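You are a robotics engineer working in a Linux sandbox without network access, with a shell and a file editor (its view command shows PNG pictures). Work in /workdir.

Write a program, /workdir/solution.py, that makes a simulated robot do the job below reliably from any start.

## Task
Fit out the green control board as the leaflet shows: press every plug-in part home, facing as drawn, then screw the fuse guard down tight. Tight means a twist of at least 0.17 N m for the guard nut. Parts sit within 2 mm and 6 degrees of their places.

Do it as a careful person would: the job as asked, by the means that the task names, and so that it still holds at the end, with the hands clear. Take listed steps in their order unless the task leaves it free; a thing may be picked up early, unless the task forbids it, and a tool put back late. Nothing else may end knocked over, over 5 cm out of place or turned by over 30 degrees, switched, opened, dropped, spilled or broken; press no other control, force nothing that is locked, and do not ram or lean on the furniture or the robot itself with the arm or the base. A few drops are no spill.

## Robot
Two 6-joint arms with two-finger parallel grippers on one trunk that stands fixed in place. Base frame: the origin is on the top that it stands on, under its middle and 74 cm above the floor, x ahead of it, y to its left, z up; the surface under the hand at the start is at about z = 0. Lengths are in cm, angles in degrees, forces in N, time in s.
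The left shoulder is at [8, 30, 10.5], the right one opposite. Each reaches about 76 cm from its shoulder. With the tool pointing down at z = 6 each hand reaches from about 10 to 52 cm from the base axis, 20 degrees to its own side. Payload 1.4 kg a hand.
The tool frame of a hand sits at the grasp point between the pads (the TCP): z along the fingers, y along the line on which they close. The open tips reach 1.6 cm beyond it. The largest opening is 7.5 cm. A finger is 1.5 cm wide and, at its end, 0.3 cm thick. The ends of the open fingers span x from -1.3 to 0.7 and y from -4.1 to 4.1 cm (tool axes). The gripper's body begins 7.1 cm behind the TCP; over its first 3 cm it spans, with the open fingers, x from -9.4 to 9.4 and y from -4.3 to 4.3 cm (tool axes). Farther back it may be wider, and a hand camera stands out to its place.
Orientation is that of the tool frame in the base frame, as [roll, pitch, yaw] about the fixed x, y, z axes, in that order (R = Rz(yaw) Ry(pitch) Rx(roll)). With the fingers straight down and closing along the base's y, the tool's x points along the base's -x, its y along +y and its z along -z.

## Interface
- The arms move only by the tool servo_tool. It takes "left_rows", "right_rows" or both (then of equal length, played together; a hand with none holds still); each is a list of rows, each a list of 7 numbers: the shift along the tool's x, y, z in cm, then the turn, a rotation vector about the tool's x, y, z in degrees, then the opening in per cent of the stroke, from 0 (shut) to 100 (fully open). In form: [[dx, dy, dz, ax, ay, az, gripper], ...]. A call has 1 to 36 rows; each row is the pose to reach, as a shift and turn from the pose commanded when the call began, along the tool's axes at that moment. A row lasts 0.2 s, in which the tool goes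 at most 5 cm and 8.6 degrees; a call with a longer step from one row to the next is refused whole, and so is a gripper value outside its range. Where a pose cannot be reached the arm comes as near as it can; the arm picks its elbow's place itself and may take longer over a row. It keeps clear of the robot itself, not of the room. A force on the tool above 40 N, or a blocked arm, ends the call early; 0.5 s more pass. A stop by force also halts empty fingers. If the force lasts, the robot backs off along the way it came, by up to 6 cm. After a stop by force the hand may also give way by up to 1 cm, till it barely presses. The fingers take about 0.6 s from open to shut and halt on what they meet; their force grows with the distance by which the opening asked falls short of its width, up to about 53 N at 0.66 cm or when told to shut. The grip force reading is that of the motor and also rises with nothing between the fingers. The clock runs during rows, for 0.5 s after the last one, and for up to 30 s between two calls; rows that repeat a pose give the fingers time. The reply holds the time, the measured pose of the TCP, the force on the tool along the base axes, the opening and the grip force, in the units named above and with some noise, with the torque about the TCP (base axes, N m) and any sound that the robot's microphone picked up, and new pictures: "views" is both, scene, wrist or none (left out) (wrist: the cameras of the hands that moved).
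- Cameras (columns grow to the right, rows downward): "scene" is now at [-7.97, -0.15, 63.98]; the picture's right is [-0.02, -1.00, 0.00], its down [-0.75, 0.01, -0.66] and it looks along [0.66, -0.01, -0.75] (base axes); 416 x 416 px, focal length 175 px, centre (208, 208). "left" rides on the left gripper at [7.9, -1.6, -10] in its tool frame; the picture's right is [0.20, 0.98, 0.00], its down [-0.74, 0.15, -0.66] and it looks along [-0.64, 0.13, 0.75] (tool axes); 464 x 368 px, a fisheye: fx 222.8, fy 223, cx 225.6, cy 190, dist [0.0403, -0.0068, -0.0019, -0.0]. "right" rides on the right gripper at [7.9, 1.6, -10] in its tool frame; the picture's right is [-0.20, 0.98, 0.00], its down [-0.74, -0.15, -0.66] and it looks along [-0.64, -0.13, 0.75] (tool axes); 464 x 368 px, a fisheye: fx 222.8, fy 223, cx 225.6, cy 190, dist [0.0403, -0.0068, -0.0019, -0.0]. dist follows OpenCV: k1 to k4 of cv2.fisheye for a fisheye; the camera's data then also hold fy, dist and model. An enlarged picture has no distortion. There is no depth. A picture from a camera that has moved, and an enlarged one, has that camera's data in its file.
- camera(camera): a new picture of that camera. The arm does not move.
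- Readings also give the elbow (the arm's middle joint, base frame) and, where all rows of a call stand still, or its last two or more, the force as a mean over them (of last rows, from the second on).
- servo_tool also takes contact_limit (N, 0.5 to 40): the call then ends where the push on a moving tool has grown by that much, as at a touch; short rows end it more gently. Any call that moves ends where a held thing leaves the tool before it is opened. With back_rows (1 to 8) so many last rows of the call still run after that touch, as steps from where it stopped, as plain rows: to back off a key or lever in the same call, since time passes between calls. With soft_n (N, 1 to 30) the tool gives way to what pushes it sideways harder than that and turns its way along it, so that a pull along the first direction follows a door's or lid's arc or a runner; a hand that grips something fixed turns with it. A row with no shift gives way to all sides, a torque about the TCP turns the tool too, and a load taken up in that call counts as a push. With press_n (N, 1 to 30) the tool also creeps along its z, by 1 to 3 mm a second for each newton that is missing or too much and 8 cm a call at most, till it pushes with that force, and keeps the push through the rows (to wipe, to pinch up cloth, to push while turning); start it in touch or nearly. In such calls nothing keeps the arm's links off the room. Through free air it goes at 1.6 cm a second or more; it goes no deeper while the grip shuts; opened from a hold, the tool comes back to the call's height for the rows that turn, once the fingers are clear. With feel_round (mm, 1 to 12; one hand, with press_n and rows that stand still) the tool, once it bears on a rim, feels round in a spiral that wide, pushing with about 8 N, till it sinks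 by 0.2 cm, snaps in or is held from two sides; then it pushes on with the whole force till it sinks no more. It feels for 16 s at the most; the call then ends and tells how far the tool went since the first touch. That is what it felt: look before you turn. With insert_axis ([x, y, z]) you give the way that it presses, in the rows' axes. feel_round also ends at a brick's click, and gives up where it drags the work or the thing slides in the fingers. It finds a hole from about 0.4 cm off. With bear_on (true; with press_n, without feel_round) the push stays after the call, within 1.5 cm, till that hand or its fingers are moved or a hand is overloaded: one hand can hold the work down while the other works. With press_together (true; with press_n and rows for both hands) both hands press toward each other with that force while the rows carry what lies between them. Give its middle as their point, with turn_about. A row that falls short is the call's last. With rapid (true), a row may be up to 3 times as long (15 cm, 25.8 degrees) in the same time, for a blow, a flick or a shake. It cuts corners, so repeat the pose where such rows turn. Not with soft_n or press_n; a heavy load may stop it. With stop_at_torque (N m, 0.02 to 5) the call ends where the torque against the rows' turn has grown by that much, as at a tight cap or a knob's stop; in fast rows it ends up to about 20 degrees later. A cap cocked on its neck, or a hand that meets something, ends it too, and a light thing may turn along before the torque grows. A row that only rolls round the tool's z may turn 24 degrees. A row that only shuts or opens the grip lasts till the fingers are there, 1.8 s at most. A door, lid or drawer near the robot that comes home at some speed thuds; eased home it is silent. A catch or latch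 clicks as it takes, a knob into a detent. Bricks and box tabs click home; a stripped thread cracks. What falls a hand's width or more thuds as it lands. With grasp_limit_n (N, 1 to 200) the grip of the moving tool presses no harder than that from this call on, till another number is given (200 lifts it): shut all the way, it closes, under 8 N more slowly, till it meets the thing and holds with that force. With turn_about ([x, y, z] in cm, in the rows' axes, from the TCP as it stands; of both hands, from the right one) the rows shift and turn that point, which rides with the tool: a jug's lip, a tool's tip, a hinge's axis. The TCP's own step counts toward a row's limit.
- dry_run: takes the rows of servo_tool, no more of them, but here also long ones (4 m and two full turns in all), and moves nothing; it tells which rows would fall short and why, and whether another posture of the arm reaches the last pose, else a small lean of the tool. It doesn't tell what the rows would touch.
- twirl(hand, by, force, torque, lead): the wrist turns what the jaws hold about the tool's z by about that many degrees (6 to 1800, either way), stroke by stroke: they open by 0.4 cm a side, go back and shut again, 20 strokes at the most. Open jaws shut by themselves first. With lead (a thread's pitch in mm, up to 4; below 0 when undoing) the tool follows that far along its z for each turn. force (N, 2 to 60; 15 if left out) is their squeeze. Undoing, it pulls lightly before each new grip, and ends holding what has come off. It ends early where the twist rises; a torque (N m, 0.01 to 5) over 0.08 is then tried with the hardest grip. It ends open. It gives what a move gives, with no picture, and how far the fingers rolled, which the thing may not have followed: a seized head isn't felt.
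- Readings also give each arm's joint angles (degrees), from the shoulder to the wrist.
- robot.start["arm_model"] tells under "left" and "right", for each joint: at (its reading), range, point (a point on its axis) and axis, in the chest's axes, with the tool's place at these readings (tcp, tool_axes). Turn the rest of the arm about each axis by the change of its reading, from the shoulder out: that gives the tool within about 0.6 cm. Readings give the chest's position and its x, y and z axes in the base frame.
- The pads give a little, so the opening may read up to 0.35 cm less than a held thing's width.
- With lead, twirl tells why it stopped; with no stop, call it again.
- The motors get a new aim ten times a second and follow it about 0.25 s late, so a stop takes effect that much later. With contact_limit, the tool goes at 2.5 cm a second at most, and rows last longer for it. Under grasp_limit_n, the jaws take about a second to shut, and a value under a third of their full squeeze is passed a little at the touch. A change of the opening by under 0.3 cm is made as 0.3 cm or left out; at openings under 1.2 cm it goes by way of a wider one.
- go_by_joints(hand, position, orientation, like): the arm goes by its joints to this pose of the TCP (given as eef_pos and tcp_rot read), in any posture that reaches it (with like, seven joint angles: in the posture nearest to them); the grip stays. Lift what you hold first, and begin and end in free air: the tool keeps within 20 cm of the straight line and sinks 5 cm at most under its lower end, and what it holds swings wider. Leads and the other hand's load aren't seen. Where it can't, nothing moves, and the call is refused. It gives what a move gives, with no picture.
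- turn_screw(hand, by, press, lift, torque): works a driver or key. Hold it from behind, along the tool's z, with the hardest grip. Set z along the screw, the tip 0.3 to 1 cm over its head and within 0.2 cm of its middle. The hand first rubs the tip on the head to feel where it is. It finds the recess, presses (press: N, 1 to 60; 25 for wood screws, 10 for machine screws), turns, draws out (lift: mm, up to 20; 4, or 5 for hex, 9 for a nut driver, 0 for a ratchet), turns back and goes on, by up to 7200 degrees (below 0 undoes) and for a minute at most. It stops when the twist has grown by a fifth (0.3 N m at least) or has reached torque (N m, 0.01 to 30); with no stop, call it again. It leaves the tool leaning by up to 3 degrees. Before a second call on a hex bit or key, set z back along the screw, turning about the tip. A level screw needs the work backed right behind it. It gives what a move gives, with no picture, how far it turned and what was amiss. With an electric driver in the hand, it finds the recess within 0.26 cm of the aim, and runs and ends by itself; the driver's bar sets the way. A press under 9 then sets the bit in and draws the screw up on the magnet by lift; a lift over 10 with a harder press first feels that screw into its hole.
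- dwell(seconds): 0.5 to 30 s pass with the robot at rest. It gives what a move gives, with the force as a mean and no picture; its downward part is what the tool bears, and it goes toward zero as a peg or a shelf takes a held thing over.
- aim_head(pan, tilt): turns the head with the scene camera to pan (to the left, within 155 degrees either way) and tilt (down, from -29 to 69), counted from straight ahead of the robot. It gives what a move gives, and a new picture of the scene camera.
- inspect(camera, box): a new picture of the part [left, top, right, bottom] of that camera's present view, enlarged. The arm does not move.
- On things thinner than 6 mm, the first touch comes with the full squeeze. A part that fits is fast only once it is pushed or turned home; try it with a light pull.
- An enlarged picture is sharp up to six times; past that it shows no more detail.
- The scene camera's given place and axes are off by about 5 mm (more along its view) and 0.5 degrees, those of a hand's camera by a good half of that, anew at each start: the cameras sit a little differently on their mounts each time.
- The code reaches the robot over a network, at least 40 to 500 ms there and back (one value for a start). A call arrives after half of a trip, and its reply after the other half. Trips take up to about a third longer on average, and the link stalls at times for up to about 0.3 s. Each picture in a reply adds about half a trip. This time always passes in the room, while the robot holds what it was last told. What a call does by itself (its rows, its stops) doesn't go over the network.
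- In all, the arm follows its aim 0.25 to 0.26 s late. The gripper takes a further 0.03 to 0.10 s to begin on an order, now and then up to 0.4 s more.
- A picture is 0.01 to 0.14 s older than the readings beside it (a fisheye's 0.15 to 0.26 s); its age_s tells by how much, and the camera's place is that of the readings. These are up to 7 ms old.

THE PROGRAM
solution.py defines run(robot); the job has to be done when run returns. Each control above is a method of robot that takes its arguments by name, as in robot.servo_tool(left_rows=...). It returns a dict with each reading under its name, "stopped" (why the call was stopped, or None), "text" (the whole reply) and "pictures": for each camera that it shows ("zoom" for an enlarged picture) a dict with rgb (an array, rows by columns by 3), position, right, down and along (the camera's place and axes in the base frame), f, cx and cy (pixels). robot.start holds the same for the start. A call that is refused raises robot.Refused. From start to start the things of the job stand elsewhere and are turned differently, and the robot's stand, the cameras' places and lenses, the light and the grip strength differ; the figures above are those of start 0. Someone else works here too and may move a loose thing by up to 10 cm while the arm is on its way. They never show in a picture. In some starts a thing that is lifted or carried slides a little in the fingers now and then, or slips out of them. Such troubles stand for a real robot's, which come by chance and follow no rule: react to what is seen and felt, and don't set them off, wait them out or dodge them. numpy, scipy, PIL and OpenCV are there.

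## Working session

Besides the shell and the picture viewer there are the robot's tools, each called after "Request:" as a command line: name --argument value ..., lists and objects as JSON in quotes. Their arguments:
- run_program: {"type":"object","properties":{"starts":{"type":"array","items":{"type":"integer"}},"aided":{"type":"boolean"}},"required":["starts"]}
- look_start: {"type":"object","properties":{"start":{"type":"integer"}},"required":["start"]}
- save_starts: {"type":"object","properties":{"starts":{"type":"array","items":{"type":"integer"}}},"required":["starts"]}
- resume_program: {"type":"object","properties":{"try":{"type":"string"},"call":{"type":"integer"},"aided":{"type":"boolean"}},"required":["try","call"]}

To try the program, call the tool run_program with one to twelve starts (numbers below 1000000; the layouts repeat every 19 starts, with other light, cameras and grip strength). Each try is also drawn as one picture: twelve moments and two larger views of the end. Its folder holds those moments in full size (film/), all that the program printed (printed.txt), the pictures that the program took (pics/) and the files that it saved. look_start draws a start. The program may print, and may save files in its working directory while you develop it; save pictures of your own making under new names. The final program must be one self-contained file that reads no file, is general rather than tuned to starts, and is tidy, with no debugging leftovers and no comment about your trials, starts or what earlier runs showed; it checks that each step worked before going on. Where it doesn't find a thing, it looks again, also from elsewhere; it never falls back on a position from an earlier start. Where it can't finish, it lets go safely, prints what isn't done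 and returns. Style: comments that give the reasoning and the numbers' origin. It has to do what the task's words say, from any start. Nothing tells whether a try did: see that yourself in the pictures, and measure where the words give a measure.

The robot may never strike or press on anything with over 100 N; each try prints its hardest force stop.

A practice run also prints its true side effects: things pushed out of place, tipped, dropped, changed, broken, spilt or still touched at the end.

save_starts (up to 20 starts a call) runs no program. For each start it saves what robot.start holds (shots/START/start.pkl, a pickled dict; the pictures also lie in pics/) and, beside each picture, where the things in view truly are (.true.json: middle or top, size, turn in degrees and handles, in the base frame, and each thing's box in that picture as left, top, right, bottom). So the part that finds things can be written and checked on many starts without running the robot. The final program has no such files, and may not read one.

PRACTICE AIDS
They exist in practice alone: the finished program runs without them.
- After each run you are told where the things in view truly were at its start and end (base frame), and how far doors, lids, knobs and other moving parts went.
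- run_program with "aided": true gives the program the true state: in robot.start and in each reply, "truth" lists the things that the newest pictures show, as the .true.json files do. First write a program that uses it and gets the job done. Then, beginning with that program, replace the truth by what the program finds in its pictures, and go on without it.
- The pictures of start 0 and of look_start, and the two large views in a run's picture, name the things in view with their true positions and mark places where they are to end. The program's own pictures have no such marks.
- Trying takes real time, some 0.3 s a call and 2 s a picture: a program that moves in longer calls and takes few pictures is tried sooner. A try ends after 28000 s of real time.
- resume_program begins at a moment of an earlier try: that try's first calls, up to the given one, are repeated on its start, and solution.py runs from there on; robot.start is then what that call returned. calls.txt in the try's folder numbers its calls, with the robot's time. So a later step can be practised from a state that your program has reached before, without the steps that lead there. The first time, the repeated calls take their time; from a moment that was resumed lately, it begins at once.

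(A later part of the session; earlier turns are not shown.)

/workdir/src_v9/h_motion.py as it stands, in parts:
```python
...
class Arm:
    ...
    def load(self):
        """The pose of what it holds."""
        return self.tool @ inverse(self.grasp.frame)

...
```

```bash
cd /workdir; ls runs/027_start130 | head -20; cd dev; python show.py 027_start130 120 123 127 130 134 x0.7; cat ../src/e_arms.py
```

```text
calls.txt
d
film
film.png
log.txt
pics
printed.txt
rec.pkl
solution.py


# ----------------------------------------------------------------------------------------------
# The arms' geometry, from robot.start["arm_model"]. Joint angles here count from a straight arm
# that points up; the readings' third joint, which is fixed, is left out.
# ----------------------------------------------------------------------------------------------

BASES = {"left": shift(6, 30, 10.5), "right": shift(6, -30, 10.5)}
SHOULDER, UPPER_ARM, FOREARM, WRIST = 2.0, 26.4, 25.22, 7.43
TOOL = np.array([4.4, 0.0, 16.59])
# The elbow and the wrist's swerve stay short of where the arm can't be steered: straight, and at a right angle.
LIMITS = np.array([[-125, -88, 14, -74.3, -81, -118], [125, 118, 161.3, 101.7, 81, 118]])
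AXES = [Z, Y, Y, Y, -X, Z]
LINKS = [(0, 0, 0), (SHOULDER, 0, 0), (0, 0, UPPER_ARM), (0, 0, FOREARM), (0, 0, WRIST), (0, 0, 0)]


def links(base, joints):
    """The poses of the six links and of the tool, for one set of joint angles or many."""
    joints = np.radians(joints)
    frame, frames = base, []
    for i, (axis, link) in enumerate(zip(AXES, LINKS)):
        across = np.cross(np.eye(3), axis)
        step = np.zeros(joints.shape[:-1] + (4, 4)) + pose(None, link)
        a = joints[..., i, None, None]
        step[..., :3, :3] += np.sin(a) * across + (1 - np.cos(a)) * (across @ across)
        frame = frame @ step
        frames.append(frame)
    return frames + [frame @ pose(None, TOOL)]


def tool_at(base, joints):
    return links(base, joints)[-1]


def joints_for(base, tool):
    """The joint angles for one pose of the tool or many, with the elbow up; nan beyond reach."""
    tool = inverse(base) @ tool
    x, z = tool[..., :3, 0], tool[..., :3, 2]
    wrist = tool[..., :3, 3] - tool[..., :3, :3] @ TOOL
    pan = np.arctan2(wrist[..., 1], wrist[..., 0])
    ahead = np.stack([np.cos(pan), np.sin(pan), 0 * pan], -1)
    side = np.cross(Z, ahead)
    swerve = (z * side).sum(-1)
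    along = unit(z - swerve[..., None] * side)
    end = wrist - WRIST * along
    out, up = (end * ahead).sum(-1) - SHOULDER, end[..., 2]
    bend = (out ** 2 + up ** 2 - UPPER_ARM ** 2 - FOREARM ** 2) / (2 * UPPER_ARM * FOREARM)
    elbow = np.arccos(np.where(np.abs(bend) < 1, bend, np.nan))
    lift = np.arctan2(out, up) - np.arctan2(FOREARM * np.sin(elbow), UPPER_ARM + FOREARM * np.cos(elbow))
    nod = (np.arctan2((along * ahead).sum(-1), along[..., 2]) - lift - elbow + np.pi) % (2 * np.pi) - np.pi
    level = np.cross(side, along)
    roll = np.arctan2((x * np.cross(z, level)).sum(-1), (x * level).sum(-1))
    return np.degrees(np.stack([pan, lift, elbow, nod, np.arcsin(np.clip(swerve, -1, 1)), roll], -1))


def levers(joints):
    """The lever, in m, with which the hand's weight pulls each joint forward."""
    frames = links(np.eye(4), joints)
    hand = (frames[5] + frames[6])[..., :3, 3] / 2
    return np.stack([(np.cross(Z, hand - frame[..., :3, 3]) * (frame[..., :3, :3] @ axis)).sum(-1)
                     for frame, axis in zip(frames, AXES)], -1) / 100


def leeway(joints):
    """How many degrees the joint that is nearest to a limit has left.

    With the wrist over the base, a pose no longer tells which way the arm faces; 5 cm from there counts as a limit.
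    The last degrees of the elbow add little reach, so each 2 mm of reach that are left count as one.
    """
    out = SHOULDER + np.sin(np.radians(np.cumsum(joints[..., 1:4], -1))) @ [UPPER_ARM, FOREARM, WRIST]
    left = np.minimum(joints - LIMITS[0], LIMITS[1] - joints).min(-1)
    reach = (UPPER_ARM + FOREARM) * (np.cos(np.radians(LIMITS[0, 2] / 2)) - np.cos(np.radians(joints[..., 2] / 2)))
    return np.nan_to_num(np.min([left, 3 * (out - 5), reach / 0.2], 0), nan=-99.0)


def camera_pose(picture):
    u, _, v = np.linalg.svd(np.array([picture["right"], picture["down"], picture["along"]], float).T)
    return pose(u @ v, picture["position"])


def read_pose(reading, hand):
    rotation = Rotation.from_euler("xyz", reading[hand + "_tcp_rot"], degrees=True).as_matrix()
    return pose(rotation, reading[hand + "_eef_pos"])
```

View /workdir/tmp/a.png

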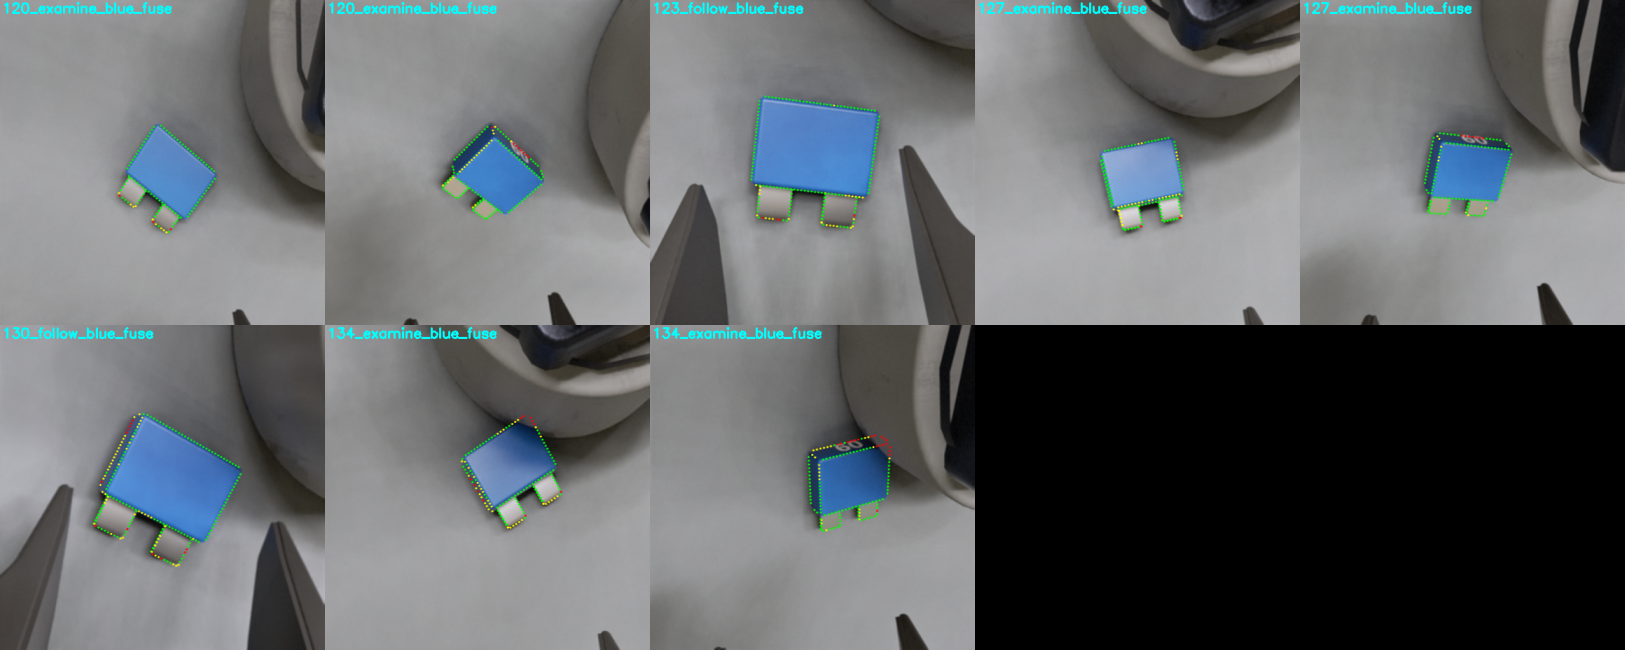

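```bash
cd /workdir; sed -n '/^class Solid/,$p' src/a_geometry.py; sed -n '1,/^class Strangeness/p' src/f_table.py; grep -n 'FIN\b\|FIN_FRONT\|^TIP\|TIP =' src/c_models.py; grep -n -A12 '^def fuse' src/c_models.py
```

```text
class Solid:
    """The convex hull of some corners, made of one stuff; its edges may be rounded."""

    def __init__(self, corners, stuff, radius=0.0):
        self.corners, self.stuff, self.radius = np.array(corners, float), stuff, radius
        equations = ConvexHull(self.corners).equations
        self.planes = equations[np.unique(equations.round(5) + 0.0, axis=0, return_index=True)[1]]
        on = np.abs(self.corners @ self.planes[:, :3].T + self.planes[:, 3]) < 1e-4
        faces = np.argwhere(np.triu(on.T.astype(int) @ on, 1) == 2)
        self.edges = np.array([[*np.flatnonzero(on[:, a] & on[:, b]), a, b] for a, b in faces])


def box(stuff, size, z, at=(0, 0), radius=0.0):
    """A box of this size in x and y, between two heights."""
    return Solid([(at[0] + i * size[0] / 2, at[1] + j * size[1] / 2, k)
                  for i in (-1, 1) for j in (-1, 1) for k in z], stuff, radius)


def rod(stuff, diameter, z, at=(0, 0), sides=16):
    """An upright cylinder, as a prism of the same mean width."""
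    r = diameter * np.pi / (2 * sides * np.sin(np.pi / sides))
    return Solid([(at[0] + r * np.cos(a), at[1] + r * np.sin(a), k)
                  for a in np.arange(sides) * 2 * np.pi / sides for k in z], stuff)


class Shape:
    def __init__(self, solids, alike=()):
        """alike: the turns about its middle that leave it as it is."""
        self.solids = solids
        faces = np.cumsum([0] + [len(s.planes) for s in solids])
        corners = np.cumsum([0] + [len(s.corners) for s in solids])
        self.first = faces[:-1]
        self.planes = np.vstack([s.planes for s in solids])
        self.corners = np.vstack([s.corners for s in solids])
        self.stuff = np.repeat([STUFF_INDEX[s.stuff] for s in solids], np.diff(faces))
        self.radius = np.repeat([s.radius for s in solids], np.diff(faces))
        self.edges = np.vstack([s.edges + [c, c, f, f] for s, c, f in zip(solids, corners, faces)])
        self.low, self.high = self.corners.min(0), self.corners.max(0)
        self.middle = (self.low + self.high) / 2
        self.reach = norm(self.corners - self.middle).max()
        self.alike = np.array([turned_about(np.eye(4), r, self.middle) for r in (np.eye(3), *alike)])

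    def cast(self, origin, rays):
        """Distance along each ray to the first face that it meets, and that face (-1: none)."""
        distance, face = np.full(len(rays), np.inf), np.full(len(rays), -1)
        rays = rays.astype(np.float32)
        to_middle = self.middle - origin
        near = np.flatnonzero(to_middle @ to_middle - (rays @ to_middle) ** 2 < self.reach ** 2)
        if not len(near):
            return distance, face
        slope = self.planes[:, :3].astype(np.float32) @ rays[near].T
        slope[np.abs(slope) < 1e-7] = 1e-7
        cross = (-(self.planes[:, :3] @ origin + self.planes[:, 3])).astype(np.float32)[:, None] / slope
        enter, leave = np.where(slope < 0, cross, -np.inf), np.where(slope > 0, cross, np.inf)
        for first, solid in zip(self.first, self.solids):
            rows = slice(first, first + len(solid.planes))
            t = enter[rows].max(0)
            hit = np.flatnonzero((t > 0) & (t <= leave[rows].min(0)) & (t < distance[near]))
            if len(hit):
                distance[near[hit]] = t[hit]
                face[near[hit]] = first + enter[rows][:, hit].argmax(0)
        return distance, face

    def differ(self, a, b):
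        """The angle between two poses, as far as it shows."""
        traces = (a[:3, :3] * (b @ self.alike)[:, :3, :3]).sum((1, 2))
        return np.degrees(np.arccos(np.clip((traces.max() - 1) / 2, -1, 1)))

    def clearance(self, points):
        """How far each point lies outside (below 0: inside). Near corners it errs on the safe side."""
        heights = self.planes[:, :3].astype(np.float32) @ points.T.astype(np.float32)
        heights += self.planes[:, 3:].astype(np.float32)
        return np.min([heights[f:f + len(s.planes)].max(0) for f, s in zip(self.first, self.solids)], 0)

    def skin(self, spacing):
        """Points along the edges and over the faces, about this far apart."""
        points = []
        for solid in self.solids:
            for a, b in solid.corners[solid.edges[:, :2]]:
                points.append(np.linspace(a, b, int(norm(b - a) / spacing) + 2))
            for plane in solid.planes:
                rim = solid.corners[np.abs(solid.corners @ plane[:3] + plane[3]) < 1e-4]
                axes = swing(Z, plane[:3])[:, :2]
                flat = (rim - rim[0]) @ axes
                grid = np.meshgrid(*[np.arange(a + spacing, b, spacing) for a, b in zip(flat.min(0), flat.max(0))])
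                grid = rim[0] + np.stack(grid, -1).reshape(-1, 2) @ axes.T
                points.append(grid[(grid @ solid.planes[:, :3].T + solid.planes[:, 3]).max(1) < 1e-4])
        points = np.vstack(points)
        points = points[self.clearance(points) > -0.02]
        return points[np.unique(np.round(points / (0.6 * spacing)), axis=0, return_index=True)[1]]


@lru_cache(None)
def skin(shape, spacing=0.3):
    return shape.skin(spacing)


# ----------------------------------------------------------------------------------------------
# What is on the table
# ----------------------------------------------------------------------------------------------

class Thing:
    def __init__(self, name, frame):
        self.name, self.shape = name, {**PARTS, **FIXTURES}[name]
        self.sure = True  # it is more than a guess that there is such a thing
        self.sharp = False  # its pose is from close by, not from the head's far view
        self.loose = name in PARTS  # it is a part that isn't fitted yet
        self.place(frame)

    def place(self, frame):
        self.frame = frame
        # For a part that looks much the same when turned about its z: what speaks for each turn.
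        self.facings = {a: 0.0 for a in FACINGS.get(self.name, [0])}

    def distance(self, points):
        return self.shape.clearance(carry(inverse(self.frame), np.reshape(points, (-1, 3)))).min()

    @property
    def middle(self):
        return carry(self.frame, self.shape.middle)

    @property
    def model(self):
        return self.shape, self.frame


FACINGS = {"relay": [0, 90, 180, 270], "driver": [0, 180], "arming plug": [0, 180], "radio": [0, 180],
           "processor": [0, 180]}
# The robot's own footing: the head's pole, which leans back, and each arm's plate and column.
POLE = Solid([*rod("finger", 8, (0, 5)).corners, *rod("finger", 8, (45, 50), (-20, 0)).corners], "finger")
FOOTING = [(Shape([rod("steel", 12, (0, 2)), POLE]), shift(-0.5))] + [
    (Shape([box("finger", (7.4, 20.2), (0, 0.6)), rod("finger", 9, (0.6, 6)), rod("finger", 12, (6, 15))]),
     shift(*base[:2, 3])) for base in BASES.values()]


class Terrain:
    """The height of whatever is on the table, on a grid of millimetres."""

    CORNER, CELLS = np.array([-25.0, -95.0]), np.array([1100, 1900])

    def __init__(self, models, ground=None):
        self.heights = np.zeros(self.CELLS, np.int16) if ground is None else ground.heights.copy()
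        self.widened = {}
        for shape, frame in models:
            for solid in shape.solids:
                self.add(solid, frame)

    def cells(self, points):
        return np.clip(((points[..., :2] - self.CORNER) * 10 + 0.5).astype(int), 0, self.CELLS - 1)

    def add(self, solid, frame):
        corners = carry(frame, solid.corners)
        cells = self.cells(corners)
        low, high = cells.min(0), cells.max(0) + 1
        covered = np.zeros(high - low, np.uint8)
        cv2.fillConvexPoly(covered, cv2.convexHull(np.int32(cells - low)[:, ::-1]), 1)
        x, y = (np.arange(low[i], high[i]) / 10 + self.CORNER[i] for i in (0, 1))
        top = np.full(covered.shape, corners[:, 2].max())
        for a, b, c, d in solid.planes @ inverse(frame):
            if c > 0.2:
                top = np.minimum(top, -(a * x[:, None] + b * y + d) / c)
        patch = self.heights[low[0]:high[0], low[1]:high[1]]
        np.maximum(patch, np.int16(100 * top * covered), out=patch)

    def over(self, points, margin):
        """How high each point is over the highest thing within margin of it; below 0, over the lowest."""
        if margin not in self.widened:
            size = 2 * round(10 * abs(margin)) + 1
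            kind = cv2.MORPH_ELLIPSE if margin < 0.6 else cv2.MORPH_RECT
            widen = cv2.dilate if margin > 0 else cv2.erode
            self.widened[margin] = widen(self.heights, cv2.getStructuringElement(kind, (size, size)))
        cells = self.cells(points)
        return points[..., 2] - self.widened[margin][cells[..., 0], cells[..., 1]] / 100

    def room(self, points, margins, low=0.0):
        """How much room sets of points have, up to the widest margin. Below them, low cm count as more room."""
        return np.max([np.minimum(m, self.over(points, m).min(-1) + low) for m in margins], 0)


# ----------------------------------------------------------------------------------------------
# Finding things in a view of the table
# ----------------------------------------------------------------------------------------------

# The stuffs that give each flat thing away. The first of a group is its own; the others may cover it.
FLAT_SIGNS = {"board": [["pcb"], ["black"]], "rack": [["wood"], ["pink"]], "tray": [["wood", "amber"]],
              "guard": [["amber"]]}
# For a part: its telling stuff, and the least and most of it that may show in one patch, in square cm.
PART_SIGNS = {**{f"{colour} fuse": (colour, 0.4, 12) for colour in ("yellow", "green", "orange", "blue")},
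              "driver": ("purple", 0.15, 20), "relay": ("black", 1.5, 45), "arming plug": ("red", 0.4, 14),
              "radio": ("white", 0.8, 30), "processor": ("blue", 0.2, 25), "standoff": ("white", 0.15, 30),
              "nut": ("brass", 0.5, 16)}
SPHERE = unit(np.random.default_rng(0).normal(size=(200, 3)))


def disc(radius):
    size = 2 * int(radius) + 1
    return cv2.getStructuringElement(cv2.MORPH_ELLIPSE, (size, size))


def mat_colour(rgb):
    """The colour of the mat, in a picture where it is the commonest grey."""
    colours = rgb.reshape(-1, 3).astype(np.float32)
    greys = colours[np.ptp(colours, axis=1) < 0.3 * colours.max(1)]
    return np.median(greys if len(greys) else colours, 0) + 0.1


def panorama(tiles, columns, correction):
    """One view from enlarged pictures of equal size that adjoin, with the fall of the light taken out."""
    rgb = np.vstack([np.hstack([tile["rgb"] for tile in tiles[i:i + columns]]) for i in range(0, len(tiles), columns)])
    small = cv2.resize(rgb, None, fx=1 / 8, fy=1 / 8, interpolation=cv2.INTER_AREA).astype(np.float32)
    grey = mat_colour(small[len(small) // 3:, small.shape[1] // 4:-small.shape[1] // 4])
    level = np.ones(small.shape[:2], np.float32)
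    for band in (0.3, 0.2, 0.15):
        _, saturation, brightness = tint(small / grey / level[..., None])
        bare = np.float32((saturation < 0.13) & (np.abs(np.log(brightness)) < band))
        level = np.divide(*[cv2.GaussianBlur(a, (0, 0), 9) + 0.003 for a in (bare * (small / grey).mean(-1), bare)])
    light = grey * cv2.resize(level, rgb.shape[1::-1])[..., None]
    return View({**tiles[0], "rgb": rgb}, correction @ camera_pose(tiles[0]), light, "even mat")


def find_fixture(view, name, others, **where):
    """The fit of the board, the rack or the tray, which lie flat on the table."""
    shape = FIXTURES[name]
    flat = find_flat(view, shape, FLAT_SIGNS[name], others, **where)
    # The tray is nearly the same from both sides, so its rails have to tell.
    fits = [Fit([view], shape, flat @ turn(a * Z), others, 1.2, (1.5, 1.5, 1, 3, 3, 5))
            for a in ((0, 180) if name == "tray" else (0,))]
    first = max(fits, key=lambda fit: fit.count)
    again = Fit([view], shape, first.frame, others, 1.0, (1.5, 1.5, 1, 3, 3, 5))
    return max(first, again, key=lambda fit: fit.count)


def find_guard(view, known, terrain):
    """The fit of the guard, which lies flat on whatever is under it."""
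    guess = find_flat(view, PARTS["guard"], FLAT_SIGNS["guard"], FOOTING)
    pixel, fits = view.project(carry(guess, 0.4 * Z)), []
    for height in np.arange(0, 5.1, 0.3):
        frame = pose(guess[:3, :3], view.on_level(pixel, height + 0.4) - 0.4 * Z)
        if abs(terrain.over(carry(frame, skin(PARTS["guard"])), 0.1).min()) < 0.3:
            fits.append(Fit([view], PARTS["guard"], frame, known, 0.8, (1, 1, 0.2, 1, 1, 4)))
    return max(fits, key=lambda fit: fit.count, default=None)


class Strangeness:
89:FIN = np.array([(1.58, -0.53, 0.03, 0.30), (0.9, -1.17, 0.03, 0.44), (-0.2, -2.16, 0.05, 0.60),
91:FIN_FRONT, TIP, STROKE = 0.53, 1.58, 7.5
98:        rings = [[(x, side * (opening / 2 + y), z) for x in (FIN_FRONT, back) for y in faces] for z, back, *faces in FIN]
12:def fuse(colour):
13-    blades = [box("steel", (0.08, 0.8), PINS, (0, y)) for y in (-0.82, 0.82)]
14-    return Shape([box(colour, (0.9, 2.9), (0, 2.11), radius=0.12), *blades], [spin(180 * Z)])
15-
16-
17-def plug():
18-    def ring(a):
19-        return [(r * np.cos(a), y, 1.79 + r * np.sin(a))
20-                for r, y in [0.73, 0] + 0.23 * np.array([(np.cos(b), np.sin(b)) for b in np.arange(6) * np.pi / 3])]
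21-    loop = [Solid(ring(a) + ring(a + np.pi / 4), "red") for a in np.arange(4) * np.pi / 4]
22-    return Shape([box("red", (2.6, 1.4), (0, 1.77), radius=0.14), *loop,
23-                  box("steel", (0.08, 0.64), PINS, (-0.6, 0)), box("steel", (0.64, 0.08), PINS, (0.6, 0))])
24-
```

```bash
cd /workdir; cat dev/p1.py dev/p4.py dev/par.sh; X=' go |plan|follow|run |hand|offered|sighted' ./F 027_start124 0 400 | cut -c1-260 | head -30
```

```text
# offline planner check on surveyed layouts
from eng import *
class FL:
    def __init__(s,k): s.reply=pickle.load(open(f'/workdir/shots/{k}/start.pkl','rb')); s.start=s.reply
def job(k):
    J=Job(FL(k)); sv=pickle.load(open(f'/workdir/tmp/sv{k}.pkl','rb'))
    J.things=[Thing(n,f) for n,f in sv if n!='keep']; J.board=J.things[0]
    g=Terrain([]); g.heights=sv[-1][1]; J.ground=Terrain(FOOTING,g)
    for t in J.things:
        if t.loose: J.rest(t)
    return J
def check(k):
    J=job(k); out=[]
    for name,seat in STEPS:
        L=[t for t in J.things if t.name==name and t.loose]
        if not L: out.append(name[:4]+':none'); continue
        thing=sorted(L,key=lambda t:J.board.distance(t.middle))[0]
        seats=seat@thing.shape.alike; seats=seats[::2] if len(seats)>2 else seats
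        holds=grasps(name); terrain=J.terrain(thing)
        starts={a:pick_costs(a,thing,holds,terrain) for a in J.arms}
        ends={a:seat_costs(a,name,J.board.frame@seats,holds,terrain)[0] for a in J.arms}
        chain,_=J.workable(thing,holds,chains(holds,starts,ends),terrain)
        s=min(v.min() for v in starts.values()); e=min(v.min() for v in ends.values())
        pts=carry(J.board.frame@seat,skin(thing.shape)); blk=min([(t.distance(pts),t.name) for t in J.things if t.loose and t is not thing]+[(9,'')])
        out.append('%s:%s%s%s%s'%(name[:4],len(chain) if chain else 'NO','' if s<3 else '(p%.0f)'%s,'' if e<3 else '(s%.0f)'%e,'' if blk[0]>1 else '[%s %.1f]'%(blk[1][:6],blk[0])))
        thing.frame,thing.loose=J.board.frame@seat,False
    print(k,*out,flush=True)
if __name__=='__main__':
    for k in map(int,sys.argv[1:]): check(k)
from p1 import *
import eng
for k,n in((7,'driver'),(10,'yellow fuse'),(10,'green fuse')):
  J=job(k)
  for t in J.things:
    if t.name==n:
        f=[any_pick(J.arms,t,J.terrain(t)) for _ in range(2)]
        print(k,t.middle.round(1),t.frame[:3,2].round(2),[x and (x[0].name,round(float(x[1].cost),1)) for x in f],[(o.name,round(t.distance(carry(o.frame,skin(o.shape))),1)) for o in J.things if o is not t and t.distance(carry(o.frame,skin(o.shape)))<3])
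#!/bin/bash
cd /workdir/dev; python $1 0 1 2 3 4 5 6 7 8 9 > ../tmp/o1.txt 2>&1 & python $1 10 11 12 13 14 15 16 17 18 > ../tmp/o2.txt 2>&1; wait; cat ../tmp/o1.txt ../tmp/o2.txt
 12 #2 board sup 0.82
 118 survey guard [ 39. -12. 2.3] relay [40.2 56.1 1.4] relay [48.8 47.2 1.8] nut [26.5 1.1 0.8] nut [49.4 12.4 
 146 #28 examine yellow fuse sup 0.81 merit 7.94
 157 survey guard [ 39. -12. 2.3] relay [40.2 56.1 1.4] relay [48.8 47.2 1.8] nut [26.5 1.1 0.8] nut [49.4 12.4 
 167 #31 examine orange fuse sup 0.19 merit -2.88
 177 survey guard [ 39. -12. 2.3] relay [40.2 56.1 1.4] relay [48.8 47.2 1.8] nut [26.5 1.1 0.8] nut [49.4 12.4 
 185 #33 examine orange fuse sup 0.85 merit 4.85
 196 survey guard [ 39. -12. 2.3] relay [40.2 56.1 1.4] relay [48.8 47.2 1.8] nut [26.5 1.1 0.8] nut [49.4 12.4 
 207 survey guard [ 39. -12. 2.3] relay [40.2 56.1 1.4] relay [48.8 47.2 1.8] nut [26.5 1.1 0.8] nut [49.4 12.4 
 216 survey guard [ 39. -12. 2.3] relay [40.2 56.1 1.4] relay [48.8 47.2 1.8] nut [26.5 1.1 0.8] nut [49.4 12.4 
 230 survey guard [ 39. -12. 2.3] relay [40.2 56.1 1.4] relay [48.8 47.2 1.8] nut [26.5 1.1 0.8] nut [49.4 12.4 
 241 survey guard [ 39. -12. 2.3] relay [40.2 56.1 1.4] relay [48.8 47.2 1.8] nut [26.5 1.1 0.8] nut [49.4 12.4 
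 244 survey guard [ 39. -12. 2.3] relay [40.2 56.1 1.4] relay [48.8 47.2 1.8] nut [26.5 1.1 0.8] nut [49.4 12.4 
 248 survey guard [ 39. -12. 2.3] relay [40.2 56.1 1.4] relay [48.8 47.2 1.8] nut [26.5 1.1 0.8] nut [49.4 12.4 
 251 survey guard [ 39. -12. 2.3] relay [40.2 56.1 1.4] relay [48.8 47.2 1.8] nut [26.5 1.1 0.8] nut [49.4 12.4 
 254 survey guard [ 39. -12. 2.3] relay [40.2 56.1 1.4] relay [48.8 47.2 1.8] nut [26.5 1.1 0.8] nut [49.4 12.4 
 258 survey guard [ 39. -12. 2.3] relay [40.2 56.1 1.4] relay [48.8 47.2 1.8] nut [26.5 1.1 0.8] nut [49.4 12.4 
 261 survey guard [ 39. -12. 2.3] relay [40.2 56.1 1.4] relay [48.8 47.2 1.8] nut [26.5 1.1 0.8] nut [49.4 12.4 
 264 survey guard [ 39. -12. 2.3] relay [40.2 56.1 1.4] relay [48.8 47.2 1.8] nut [26.5 1.1 0.8] nut [49.4 12.4 
 273 survey guard [ 39. -12. 2.3] relay [40.2 56.1 1.4] relay [48.8 47.2 1.8] nut [26.5 1.1 0.8] nut [49.4 12.4 
 278 survey guard [ 39. -12. 2.3] relay [40.2 56.1 1.4] relay [48.8 47.2 1.8] nut [26.5 1.1 0.8] nut [49.4 12.4 
 283 survey guard [ 39. -12. 2.3] relay [40.2 56.1 1.4] relay [48.8 47.2 1.8] nut [26.5 1.1 0.8] nut [49.4 12.4 
 286 survey guard [ 39. -12. 2.3] relay [40.2 56.1 1.4] relay [48.8 47.2 1.8] nut [26.5 1.1 0.8] nut [49.4 12.4 
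 291 survey guard [ 39. -12. 2.3] relay [40.2 56.1 1.4] relay [48.8 47.2 1.8] nut [26.5 1.1 0.8] nut [49.4 12.4 
 296 survey guard [ 39. -12. 2.3] relay [40.2 56.1 1.4] relay [48.8 47.2 1.8] nut [26.5 1.1 0.8] nut [49.4 12.4 
 305 survey guard [ 39. -12. 2.3] relay [40.2 56.1 1.4] relay [48.8 47.2 1.8] nut [26.5 1.1 0.8] nut [49.4 12.4 
 308 survey guard [ 39. -12. 2.3] relay [40.2 56.1 1.4] relay [48.8 47.2 1.8] nut [26.5 1.1 0.8] nut [49.4 12.4 
 324 survey guard [ 39. -12. 2.3] relay [40.2 56.1 1.4] relay [48.8 47.2 1.8] nut [26.5 1.1 0.8] nut [49.4 12.4 
 324 STEP yellow fuse 0
 324 TROUBLE there is no room to pick up the yellow fuse
```

```bash
cd /workdir; grep -a 'survey' runs/027_start124/log.txt | grep -av '#' | awk '{print $1, substr($0, index($0,"MISSING"))}' | tr '\n' ';' | cut -c1-1500; echo; grep -a 'survey' runs/027_start124/log.txt | grep -av '#' | tail -1 | cut -c1-700; python - <<'E'
import json,glob
for f in glob.glob('/workdir/shots/10/pics/*scene*.true.json'):
    d=json.load(open(f))
    for t in (d if isinstance(d,list) else d.get('things',d)):
        print(t.get('name'), t.get('middle') or t.get('top'), end='; ')
E
cd dev; grep -a '#.*survey' ../runs/027_start124/log.txt | head -3; ls ../runs/027_start124/d | sed -n '25,60p' | tr '\n' ' '
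```

```text
118 MISSING orange fuse blue fuse;157 MISSING blue fuse;177 MISSING blue fuse;196 MISSING blue fuse;207 MISSING blue fuse;216 MISSING blue fuse;230 MISSING blue fuse;241 MISSING blue fuse;244 MISSING blue fuse;248 MISSING blue fuse;251 MISSING blue fuse;254 MISSING blue fuse;258 MISSING blue fuse;261 MISSING blue fuse;264 MISSING blue fuse;273 MISSING blue fuse;278 MISSING blue fuse;283 MISSING blue fuse;286 MISSING blue fuse;291 MISSING blue fuse;296 MISSING blue fuse;305 MISSING blue fuse;308 MISSING blue fuse;324 MISSING blue fuse;332 MISSING blue fuse;355 MISSING blue fuse;358 MISSING blue fuse;368 MISSING blue fuse;380 MISSING blue fuse;390 MISSING blue fuse;404 MISSING blue fuse;415 MISSING blue fuse;419 MISSING blue fuse;422 MISSING blue fuse;425 MISSING blue fuse;430 MISSING blue fuse;434 MISSING blue fuse;438 MISSING blue fuse;441 MISSING blue fuse;449 MISSING blue fuse;454 MISSING blue fuse;459 MISSING blue fuse;462 MISSING blue fuse;466 MISSING blue fuse;469 MISSING blue fuse;480 MISSING blue fuse;492 MISSING blue fuse;495 MISSING blue fuse;521 MISSING blue fuse;544 MISSING blue fuse;547 MISSING blue fuse;558 MISSING blue fuse;568 MISSING blue fuse;578 MISSING blue fuse;592 MISSING blue fuse;604 MISSING;614 MISSING blue fuse;618 MISSING blue fuse;622 MISSING blue fuse;625 MISSING blue fuse;629 MISSING blue fuse;633 MISSING blue fuse;636 MISSING blue fuse;646 MISSING blue fuse;652 MISSING blue fuse;656 MISSING blue fuse;661 MISSING blue fuse;666 MISSING blue fuse;67

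 884 c489 survey guard [ 39.  -12.    2.3] relay [40.2 56.1  1.4] relay [47.7 46.3  2.9] nut [26.5  1.1  0.8] nut [49.4 12.4  0.8] processor [50.7 24.3  1.3] standoff [34.9 -8.9  2.9] driver [18.6 33.7  1.5] driver [28.6 16.5  2.8] standoff [ 23.8 -17.9   1.8] driver [37.1 28.9  2.2] arming plug [50.2 41.3  0.9] green fuse [54.9 56.   0.7] radio [25.2 42.8  3. ] yellow fuse [60.1 45.3  0.5] orange fuse [35.1 60.7  0.5] blue fuse [ 9.8 46.6  0.5] MISSING
white standoff None; white standoff None; fuse guard None; green fuse None; orange fuse None; blue fuse None; driver module None; driver module None; driver module None; cube relay None; cube relay None; processor module None; radio module None; arming plug None; guard nut None; guard nut None;  118 c75   #27 survey
 157 c85   #30 survey
 177 c94   #32 survey
0025_tiles.pkl 0026_head.pkl 0027_survey.pkl 0028_examine_yellow_fuse.pkl 0029_follow_yellow_fuse.pkl 0030_survey.pkl 0031_examine_orange_fuse.pkl 0032_survey.pkl 0033_examine_orange_fuse.pkl 0034_follow_orange_fuse.pkl 0035_survey.pkl 0036_survey.pkl 0037_tiles.pkl 0038_survey.pkl 0039_tiles.pkl 0040_survey.pkl 0041_survey.pkl 0042_survey.pkl 0043_survey.pkl 0044_survey.pkl 0045_survey.pkl 0046_survey.pkl 0047_survey.pkl 0048_survey.pkl 0049_survey.pkl 0050_survey.pkl 0051_survey.pkl 0052_survey.pkl 0053_survey.pkl 0054_survey.pkl 0055_survey.pkl 0056_survey.pkl 0057_survey.pkl 0058_tiles.pkl 0059_head.pkl 0060_survey.pkl 
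```

```bash
cd /workdir/dev; python show.py 027_start124 27 x0.5; cp ../tmp/a.png ../tmp/b.png; python show.py 027_start124 41-57 x0.45; sed -n '/^class Strangeness/,$p' ../src/f_table.py
```

```text
class Strangeness:
    """What a view shows that is neither table nor robot (balls) nor a known thing, at half its size."""

    def __init__(self, view, known, balls=()):
        self.view, self.known = view, known
        self.pixels = np.stack(np.meshgrid(*[np.arange(0, n - 1, 2) + 0.5 for n in view.size]), -1)
        self.tints = tint(sample(view.rgb, self.pixels))
        self.ground = view.on_level(self.pixels, 1.0)
        self.scale = view.scale(self.ground[len(self.ground) // 2, self.ground.shape[1] // 2]) / 2
        stuff = view.cast(self.pixels.reshape(-1, 2), known)[3].reshape(self.pixels.shape[:2])
        expected = np.maximum(likeness(self.tints, view.mat), likeness(self.tints, STUFF_INDEX["bench"]))
        for kind in np.unique(stuff[stuff >= 0]):
            near = cv2.dilate(np.uint8(stuff == kind), disc(max(0.25 * self.scale, 1))) > 0
            expected = np.where(near, np.maximum(expected, likeness(self.tints, kind)), expected)
        self.strange = np.ones(expected.shape, np.uint8)
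        for middle, radius in balls:
            self.strike(middle + radius * SPHERE)
        for shape, frame in FOOTING:
            for solid in shape.solids:
                self.strike(carry(frame, solid.corners))
        self.by_robot = cv2.dilate(1 - self.strange, disc(2))
        self.strange *= expected < -1.5
        # No part is 6 cm across both ways. What is that big belongs to other work, and may be tall.
        closed = cv2.morphologyEx(self.strange, cv2.MORPH_CLOSE, disc(0.3 * self.scale))
        gaps = cv2.connectedComponents(1 - closed)[1]
        closed[(np.bincount(gaps.ravel()) < 100 * self.scale ** 2)[gaps]] = 1
        self.big = cv2.morphologyEx(closed, cv2.MORPH_OPEN, disc(3.0 * self.scale))
        for _ in range(3):  # give them back their corners
            self.big = closed * cv2.dilate(self.big, disc(0.45 * self.scale))
        self.keep_out = self.behind_big()
        self.terrain = Terrain(known, self.keep_out)

    def strike(self, points):
        """Take what lies within the outline of these points as explained."""
        if ((points - self.view.eye) @ self.view.camera[:3, 2] > 2).all():
            cv2.fillConvexPoly(self.strange, cv2.convexHull(np.int32(self.view.project(points) / 2)), 0)

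    def behind_big(self):
        """A terrain that rises steeply to 28 cm (a leaflet) from the foot of each big thing on, seen from the eye."""
        terrain, feet = Terrain([]), self.view.on_level(self.pixels[self.big > 0]) - self.view.eye
        nearest = np.full(720, 300.0)
        np.minimum.at(nearest, np.int32(np.degrees(np.arctan2(feet[:, 1], feet[:, 0])) * 2 + 360), norm(feet[:, :2]))
        x, y = (np.arange(Terrain.CELLS[i]) / 10 + Terrain.CORNER[i] - self.view.eye[i] for i in (0, 1))
        bearing = np.int32(np.degrees(np.arctan2(y, x[:, None])) * 2 + 360) % 720
        terrain.heights[:] = 100 * np.clip(3.5 * (np.hypot(y, x[:, None]) - nearest[bearing]), 0, 28)
        return terrain

    def spots(self, shown, least, most, count):
        """The places where a patch of these pixels shows that has the size of a part, in square cm."""
        shown = cv2.morphologyEx(np.float32(self.strange * shown), cv2.MORPH_OPEN, np.ones((2, 2), np.uint8))
        patches = cv2.connectedComponents(np.uint8(shown > 0.2))[1]
        size, in_big, by_robot = (np.bincount(patches.ravel(), w.ravel()) / self.scale ** 2
                                  for w in (shown > 0.2, self.big, self.by_robot))
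        # A patch at the robot's outline is most likely a bit of the robot, so it comes last.
        shown *= np.float32((size < most) * (in_big < 0.4 * size) * np.where(by_robot > 0, 0.25, 1))[patches]
        areas = 2 * np.pi * 0.9 ** 2 * cv2.GaussianBlur(shown, (0, 0), 0.9 * self.scale)
        # An arm can pick nothing up that lies over 62 cm from its base.
        reach = np.min([norm(self.ground - base[:3, 3]) for base in BASES.values()], 0)
        areas[(self.terrain.over(self.ground, 0.1) < -9) | (reach > 62)] = 0
        for _ in range(count):
            row, column = np.unravel_index(areas.argmax(), areas.shape)
            if areas[row, column] < least:
                return
            cv2.circle(areas, (int(column), int(row)), int(2.2 * self.scale), 0, -1)
            if patches[row, column]:
                areas[cv2.dilate(np.uint8(patches == patches[row, column]), disc(self.scale)) > 0] *= 0.5
            # The part rests on whatever its ray comes down on, with its middle about 1 cm higher.
            ray = np.array([self.view.on_level(self.pixels[row, column], z) for z in np.arange(4.5, 0.7, -0.2)])
            yield ray[np.argmax(np.r_[self.terrain.over(ray[:-1], 0.1) < 1.0, True])]

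    def parts(self, wanted, barred=(), earlier=()):
        """Those of the wanted parts (a list of names) that show, or else were seen earlier.

        Barred are names and places that proved false.
        """
        guesses, found = [], []

        def consider(name, place):
            fit = recognise([self.view], PARTS[name], place, 1.2, self.known, count=6, depth=0.3, terrain=self.terrain)
            thing = Thing(name, fit.frame)
            trace("candidate", name, place, fit.support, fit.merit)
            # Any patch of the right colour has merit; only the part itself has the right outline.
            worth = fit.merit * fit.support ** 3
            thing.sure = worth > 0.9
            if all(other != name or norm(thing.middle - at) > 2.5 for other, at in barred):
                guesses.append((worth, thing))

        def lacking(name):
            return sum(thing.name == name for thing in found) < wanted.count(name)

        def choose(least):
            for worth, thing in sorted(guesses, key=lambda guess: -guess[0]):
                if worth > least and lacking(thing.name) and not any(self.overlap(thing, other) for other in found):
                    found.append(thing)
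                    self.strike(carry(thing.frame, thing.shape.corners[:, None] + 0.4 * SPHERE[:30]).reshape(-1, 3))

        for name in dict.fromkeys(wanted):
            stuff, *areas = PART_SIGNS[name]
            for place in self.spots(np.exp(likeness(self.tints, STUFF_INDEX[stuff])), *areas, 2 * wanted.count(name) + 5):
                consider(name, place)
        choose(0.9)
        # Glare or an odd pose may hide a part's colour, so try those that lack on all that is left.
        for place in self.spots(1, 0.8, 30, 8):
            for name in filter(lacking, dict.fromkeys(wanted)):
                consider(name, place)
        guesses += [(0.9, thing) for thing in earlier
                    if all(other.name != thing.name or norm(other.middle - thing.middle) > 2.2 for other in found)]
        choose(0.12)
        return found

    def overlap(self, a, b):
        pixels = self.view.project(carry(a.frame, skin(a.shape)))
        return (self.view.cast(pixels, [b.model])[1] == 0).mean() > 0.4

    def clutter(self):
        """Where something lies that is still not explained."""
        left = cv2.morphologyEx(self.strange * (1 - self.big), cv2.MORPH_OPEN, disc(0.5 * self.scale))
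        step = max(int(0.7 * self.scale), 1)
        return self.ground[::step, ::step][left[::step, ::step] > 0]
```

View /workdir/tmp/b.png

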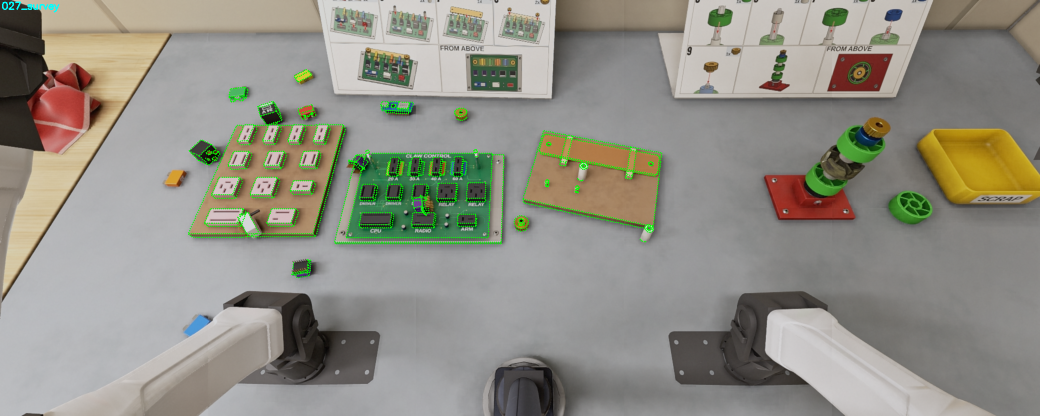

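View /workdir/tmp/a.png

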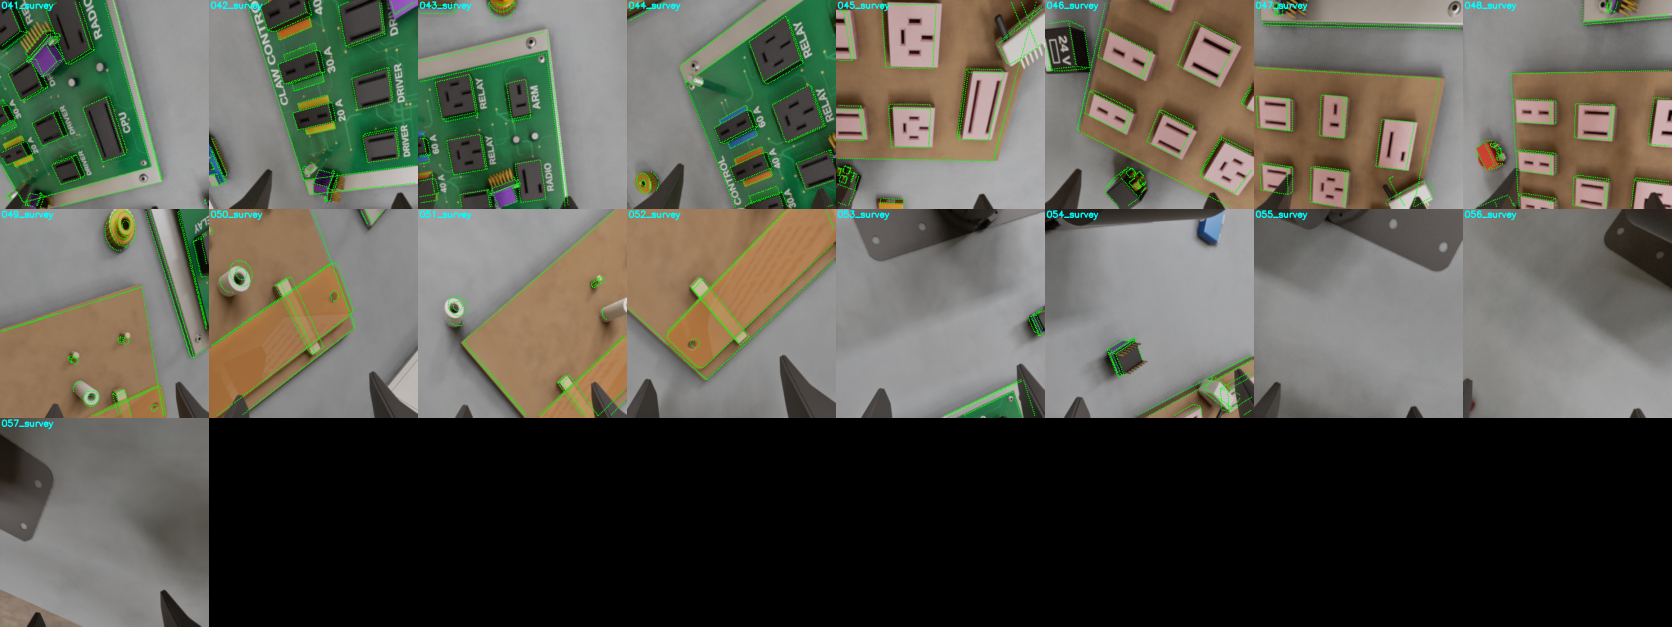

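```bash
cd /workdir/dev; python show.py 027_start124 38 40 x0.38; grep -a 'candidate' ../runs/027_start124/log.txt | awk '$1>=207 && $1<=232' | cut -c1-110 | head -30; grep -a 'candidate orange' ../runs/027_start124/log.txt | head -8 | cut -c1-110; cat ../src/b_colours.py | sed -n '1,71p'
```

```text
 216 c121 candidate blue fuse [ 29.05 -61.16   0.9 ] 0.21 -2.68
 216 c121 candidate blue fuse [ 28.86 -63.13   0.9 ] 0.19 -2.75
 216 c121 candidate blue fuse [26.98 33.02  0.9 ] 0.15 -2.70
 216 c121 candidate blue fuse [34.38 59.17  1.5 ] 0.19 -2.78
 216 c121 candidate blue fuse [ 29.24 -59.19   0.9 ] 0.19 -2.68
 216 c121 candidate blue fuse [32.47 47.34  1.9 ] 0.21 -2.96
 216 c121 candidate blue fuse [43.33 48.52  1.9 ] 0.11 -1.51
 216 c121 candidate blue fuse [32.26 41.16  1.9 ] 0.22 -2.65
 230 c133 candidate blue fuse [26.61 33.1   0.9 ] 0.19 -2.77
 230 c133 candidate blue fuse [ 29.24 -60.3    0.9 ] 0.22 -2.70
 230 c133 candidate blue fuse [32.47 47.51  1.9 ] 0.22 -3.00
 230 c133 candidate blue fuse [43.56 48.59  1.9 ] 0.15 -2.77
 230 c133 candidate blue fuse [38.02 47.67  1.9 ] 0.19 -2.60
 230 c133 candidate blue fuse [32.46 41.22  1.9 ] 0.20 -2.68
 230 c133 candidate blue fuse [43.55 44.3   1.9 ] 0.18 -2.96
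 230 c133 candidate blue fuse [38.   41.65  1.9 ] 0.20 -2.53
 118 c75 candidate orange fuse [34.59 59.49  0.9 ] 0.33 -1.05
 118 c75 candidate orange fuse [25.85  0.81  0.9 ] 0.55 -0.67
 118 c75 candidate orange fuse [ 29.05 -61.16   0.9 ] 0.21 -2.76
 118 c75 candidate orange fuse [35.   59.66  0.9 ] 0.40 -1.18
 118 c75 candidate orange fuse [59.56 44.07  0.9 ] 0.14 -2.70
 118 c75 candidate orange fuse [ 28.86 -63.13   0.9 ] 0.20 -2.74
 118 c75 candidate orange fuse [30.55 33.06  0.9 ] 0.17 -2.56
 118 c75 candidate orange fuse [ 29.24 -59.19   0.9 ] 0.20 -2.75


# ----------------------------------------------------------------------------------------------
# Colours
# ----------------------------------------------------------------------------------------------

# The ranges hold the pixels of each stuff in sun and shade, as measured in pictures of the parts.
STUFFS = {
    # hue, its spread, saturation from, to, brightness from, to
    "mat": (0, None, 0.0, 0.16, 0.48, 1.40),
    "even mat": (0, None, 0.0, 0.16, 0.48, 1.00),  # where the fall of the light has been taken out
    "bench": (41, 4, 0.30, 0.60, 0.90, 2.00),
    "black": (0, None, 0.0, 0.30, 0.05, 0.48),
    "finger": (0, None, 0.0, 0.32, 0.10, 0.70),
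    "white": (0, None, 0.0, 0.26, 0.62, 2.10),
    "steel": (0, None, 0.0, 0.26, 0.35, 2.20),
    "hole": (0, None, 0.0, 0.85, 0.05, 1.30),
    "print": (0, None, 0.0, 0.60, 0.05, 2.00),
    "pcb": (142, 6, 0.32, 0.87, 0.24, 1.15),
    "green": (130, 5, 0.57, 0.80, 0.35, 1.55),
    "yellow": (50.5, 4.5, 0.72, 0.96, 0.50, 2.00),
    "orange": (27, 6, 0.78, 0.97, 0.50, 2.10),
    "blue": (214.5, 6, 0.66, 0.90, 0.33, 1.80),
    "red": (3, 3.5, 0.62, 0.92, 0.42, 1.90),
    "purple": (275, 9, 0.45, 0.82, 0.12, 1.25),
    "brass": (38, 5, 0.55, 0.92, 0.12, 1.60),
    "pins": (38, 6, 0.50, 0.92, 0.15, 1.60),
    "wood": (30, 4, 0.35, 0.58, 0.35, 1.50),
    "amber": (29, 4, 0.58, 0.78, 0.70, 1.70),
    "cream": (38, 8, 0.15, 0.42, 0.60, 1.80),
    "pink": (355, 12, 0.12, 0.40, 0.60, 1.90),
}
STUFF_INDEX = {name: i for i, name in enumerate(STUFFS)}
STUFF_TABLE = np.array([[1e4 if v is None else v for v in row] for row in STUFFS.values()], np.float32)
# Close under a hand, its shadow darkens a part, sheen pales it, and steel mirrors what is round it.
SHADED = {"black": (0, 1e4, 0.0, 0.35, 0.03, 0.70), "finger": (0, 1e4, 0.0, 0.40, 0.05, 1.10),
          "white": (0, 1e4, 0.0, 0.35, 0.12, 2.10), "steel": (0, 1e4, 0.0, 0.75, 0.10, 2.20),
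          "mat": (0, 1e4, 0.0, 0.20, 0.20, 1.40)}
SHADED_TABLE = np.array([SHADED.get(name, row * [1, 1.5, 0.45, 1.05, 0.3, 1.1] - [3, 0, 0, 0, 0, 0])
                         for name, row in zip(STUFFS, STUFF_TABLE)], np.float32)
# A row of pins or a line of print lets what is behind it show, and has no sharp outline.
PATCHY = np.isin(list(STUFFS), ["pins", "print"])


def tint(rgb):
    """Hue, saturation and brightness of colours that are scaled so that the mat is (1, 1, 1)."""
    high, low = rgb.max(-1), rgb.min(-1)
    hue = cv2.cvtColor(rgb.reshape(-1, 1, 3), cv2.COLOR_RGB2HSV)[..., 0].reshape(high.shape)
    return hue, (high - low) / (high + 0.06), high + 0.02


def likeness(tints, stuff, close=False):
    """How well the colours go with one stuff, or an array of stuffs: 0 at best, else below."""
    hue, saturation, brightness = tints
    grain = 0.025 / brightness

    def miss(table):
        mean, spread, pale, rich, dark, bright = np.moveaxis(table[stuff], -1, 0)
        return (((hue - mean + 180) % 360 - 180) ** 2 / (spread ** 2 + (50 * grain / (saturation + 0.02)) ** 2)
                + (saturation - np.clip(saturation, pale, rich)) ** 2 / (0.035 ** 2 + grain ** 2)
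                + (np.log(brightness / np.clip(brightness, dark, bright)) / 0.13) ** 2)

    return -0.5 * (np.minimum(miss(STUFF_TABLE), miss(SHADED_TABLE) + 0.6) if close else miss(STUFF_TABLE))


def evidence(view, rgb, stuffs, behind):
    """From -1 to 1, for each stuff and colour: is it that, rather than the table or the stuff behind?"""
    tints = tint(rgb)
    ground = np.exp(np.maximum(likeness(tints, view.mat), likeness(tints, np.where(behind < 0, STUFF_INDEX["bench"], behind))))
    out = np.exp([likeness(tints, stuff, view.close) for stuff in stuffs]) * (2 - ground) - 1
    return np.array([np.where(PATCHY[stuff], np.maximum(o, -0.1), o) for stuff, o in zip(stuffs, out)])
```

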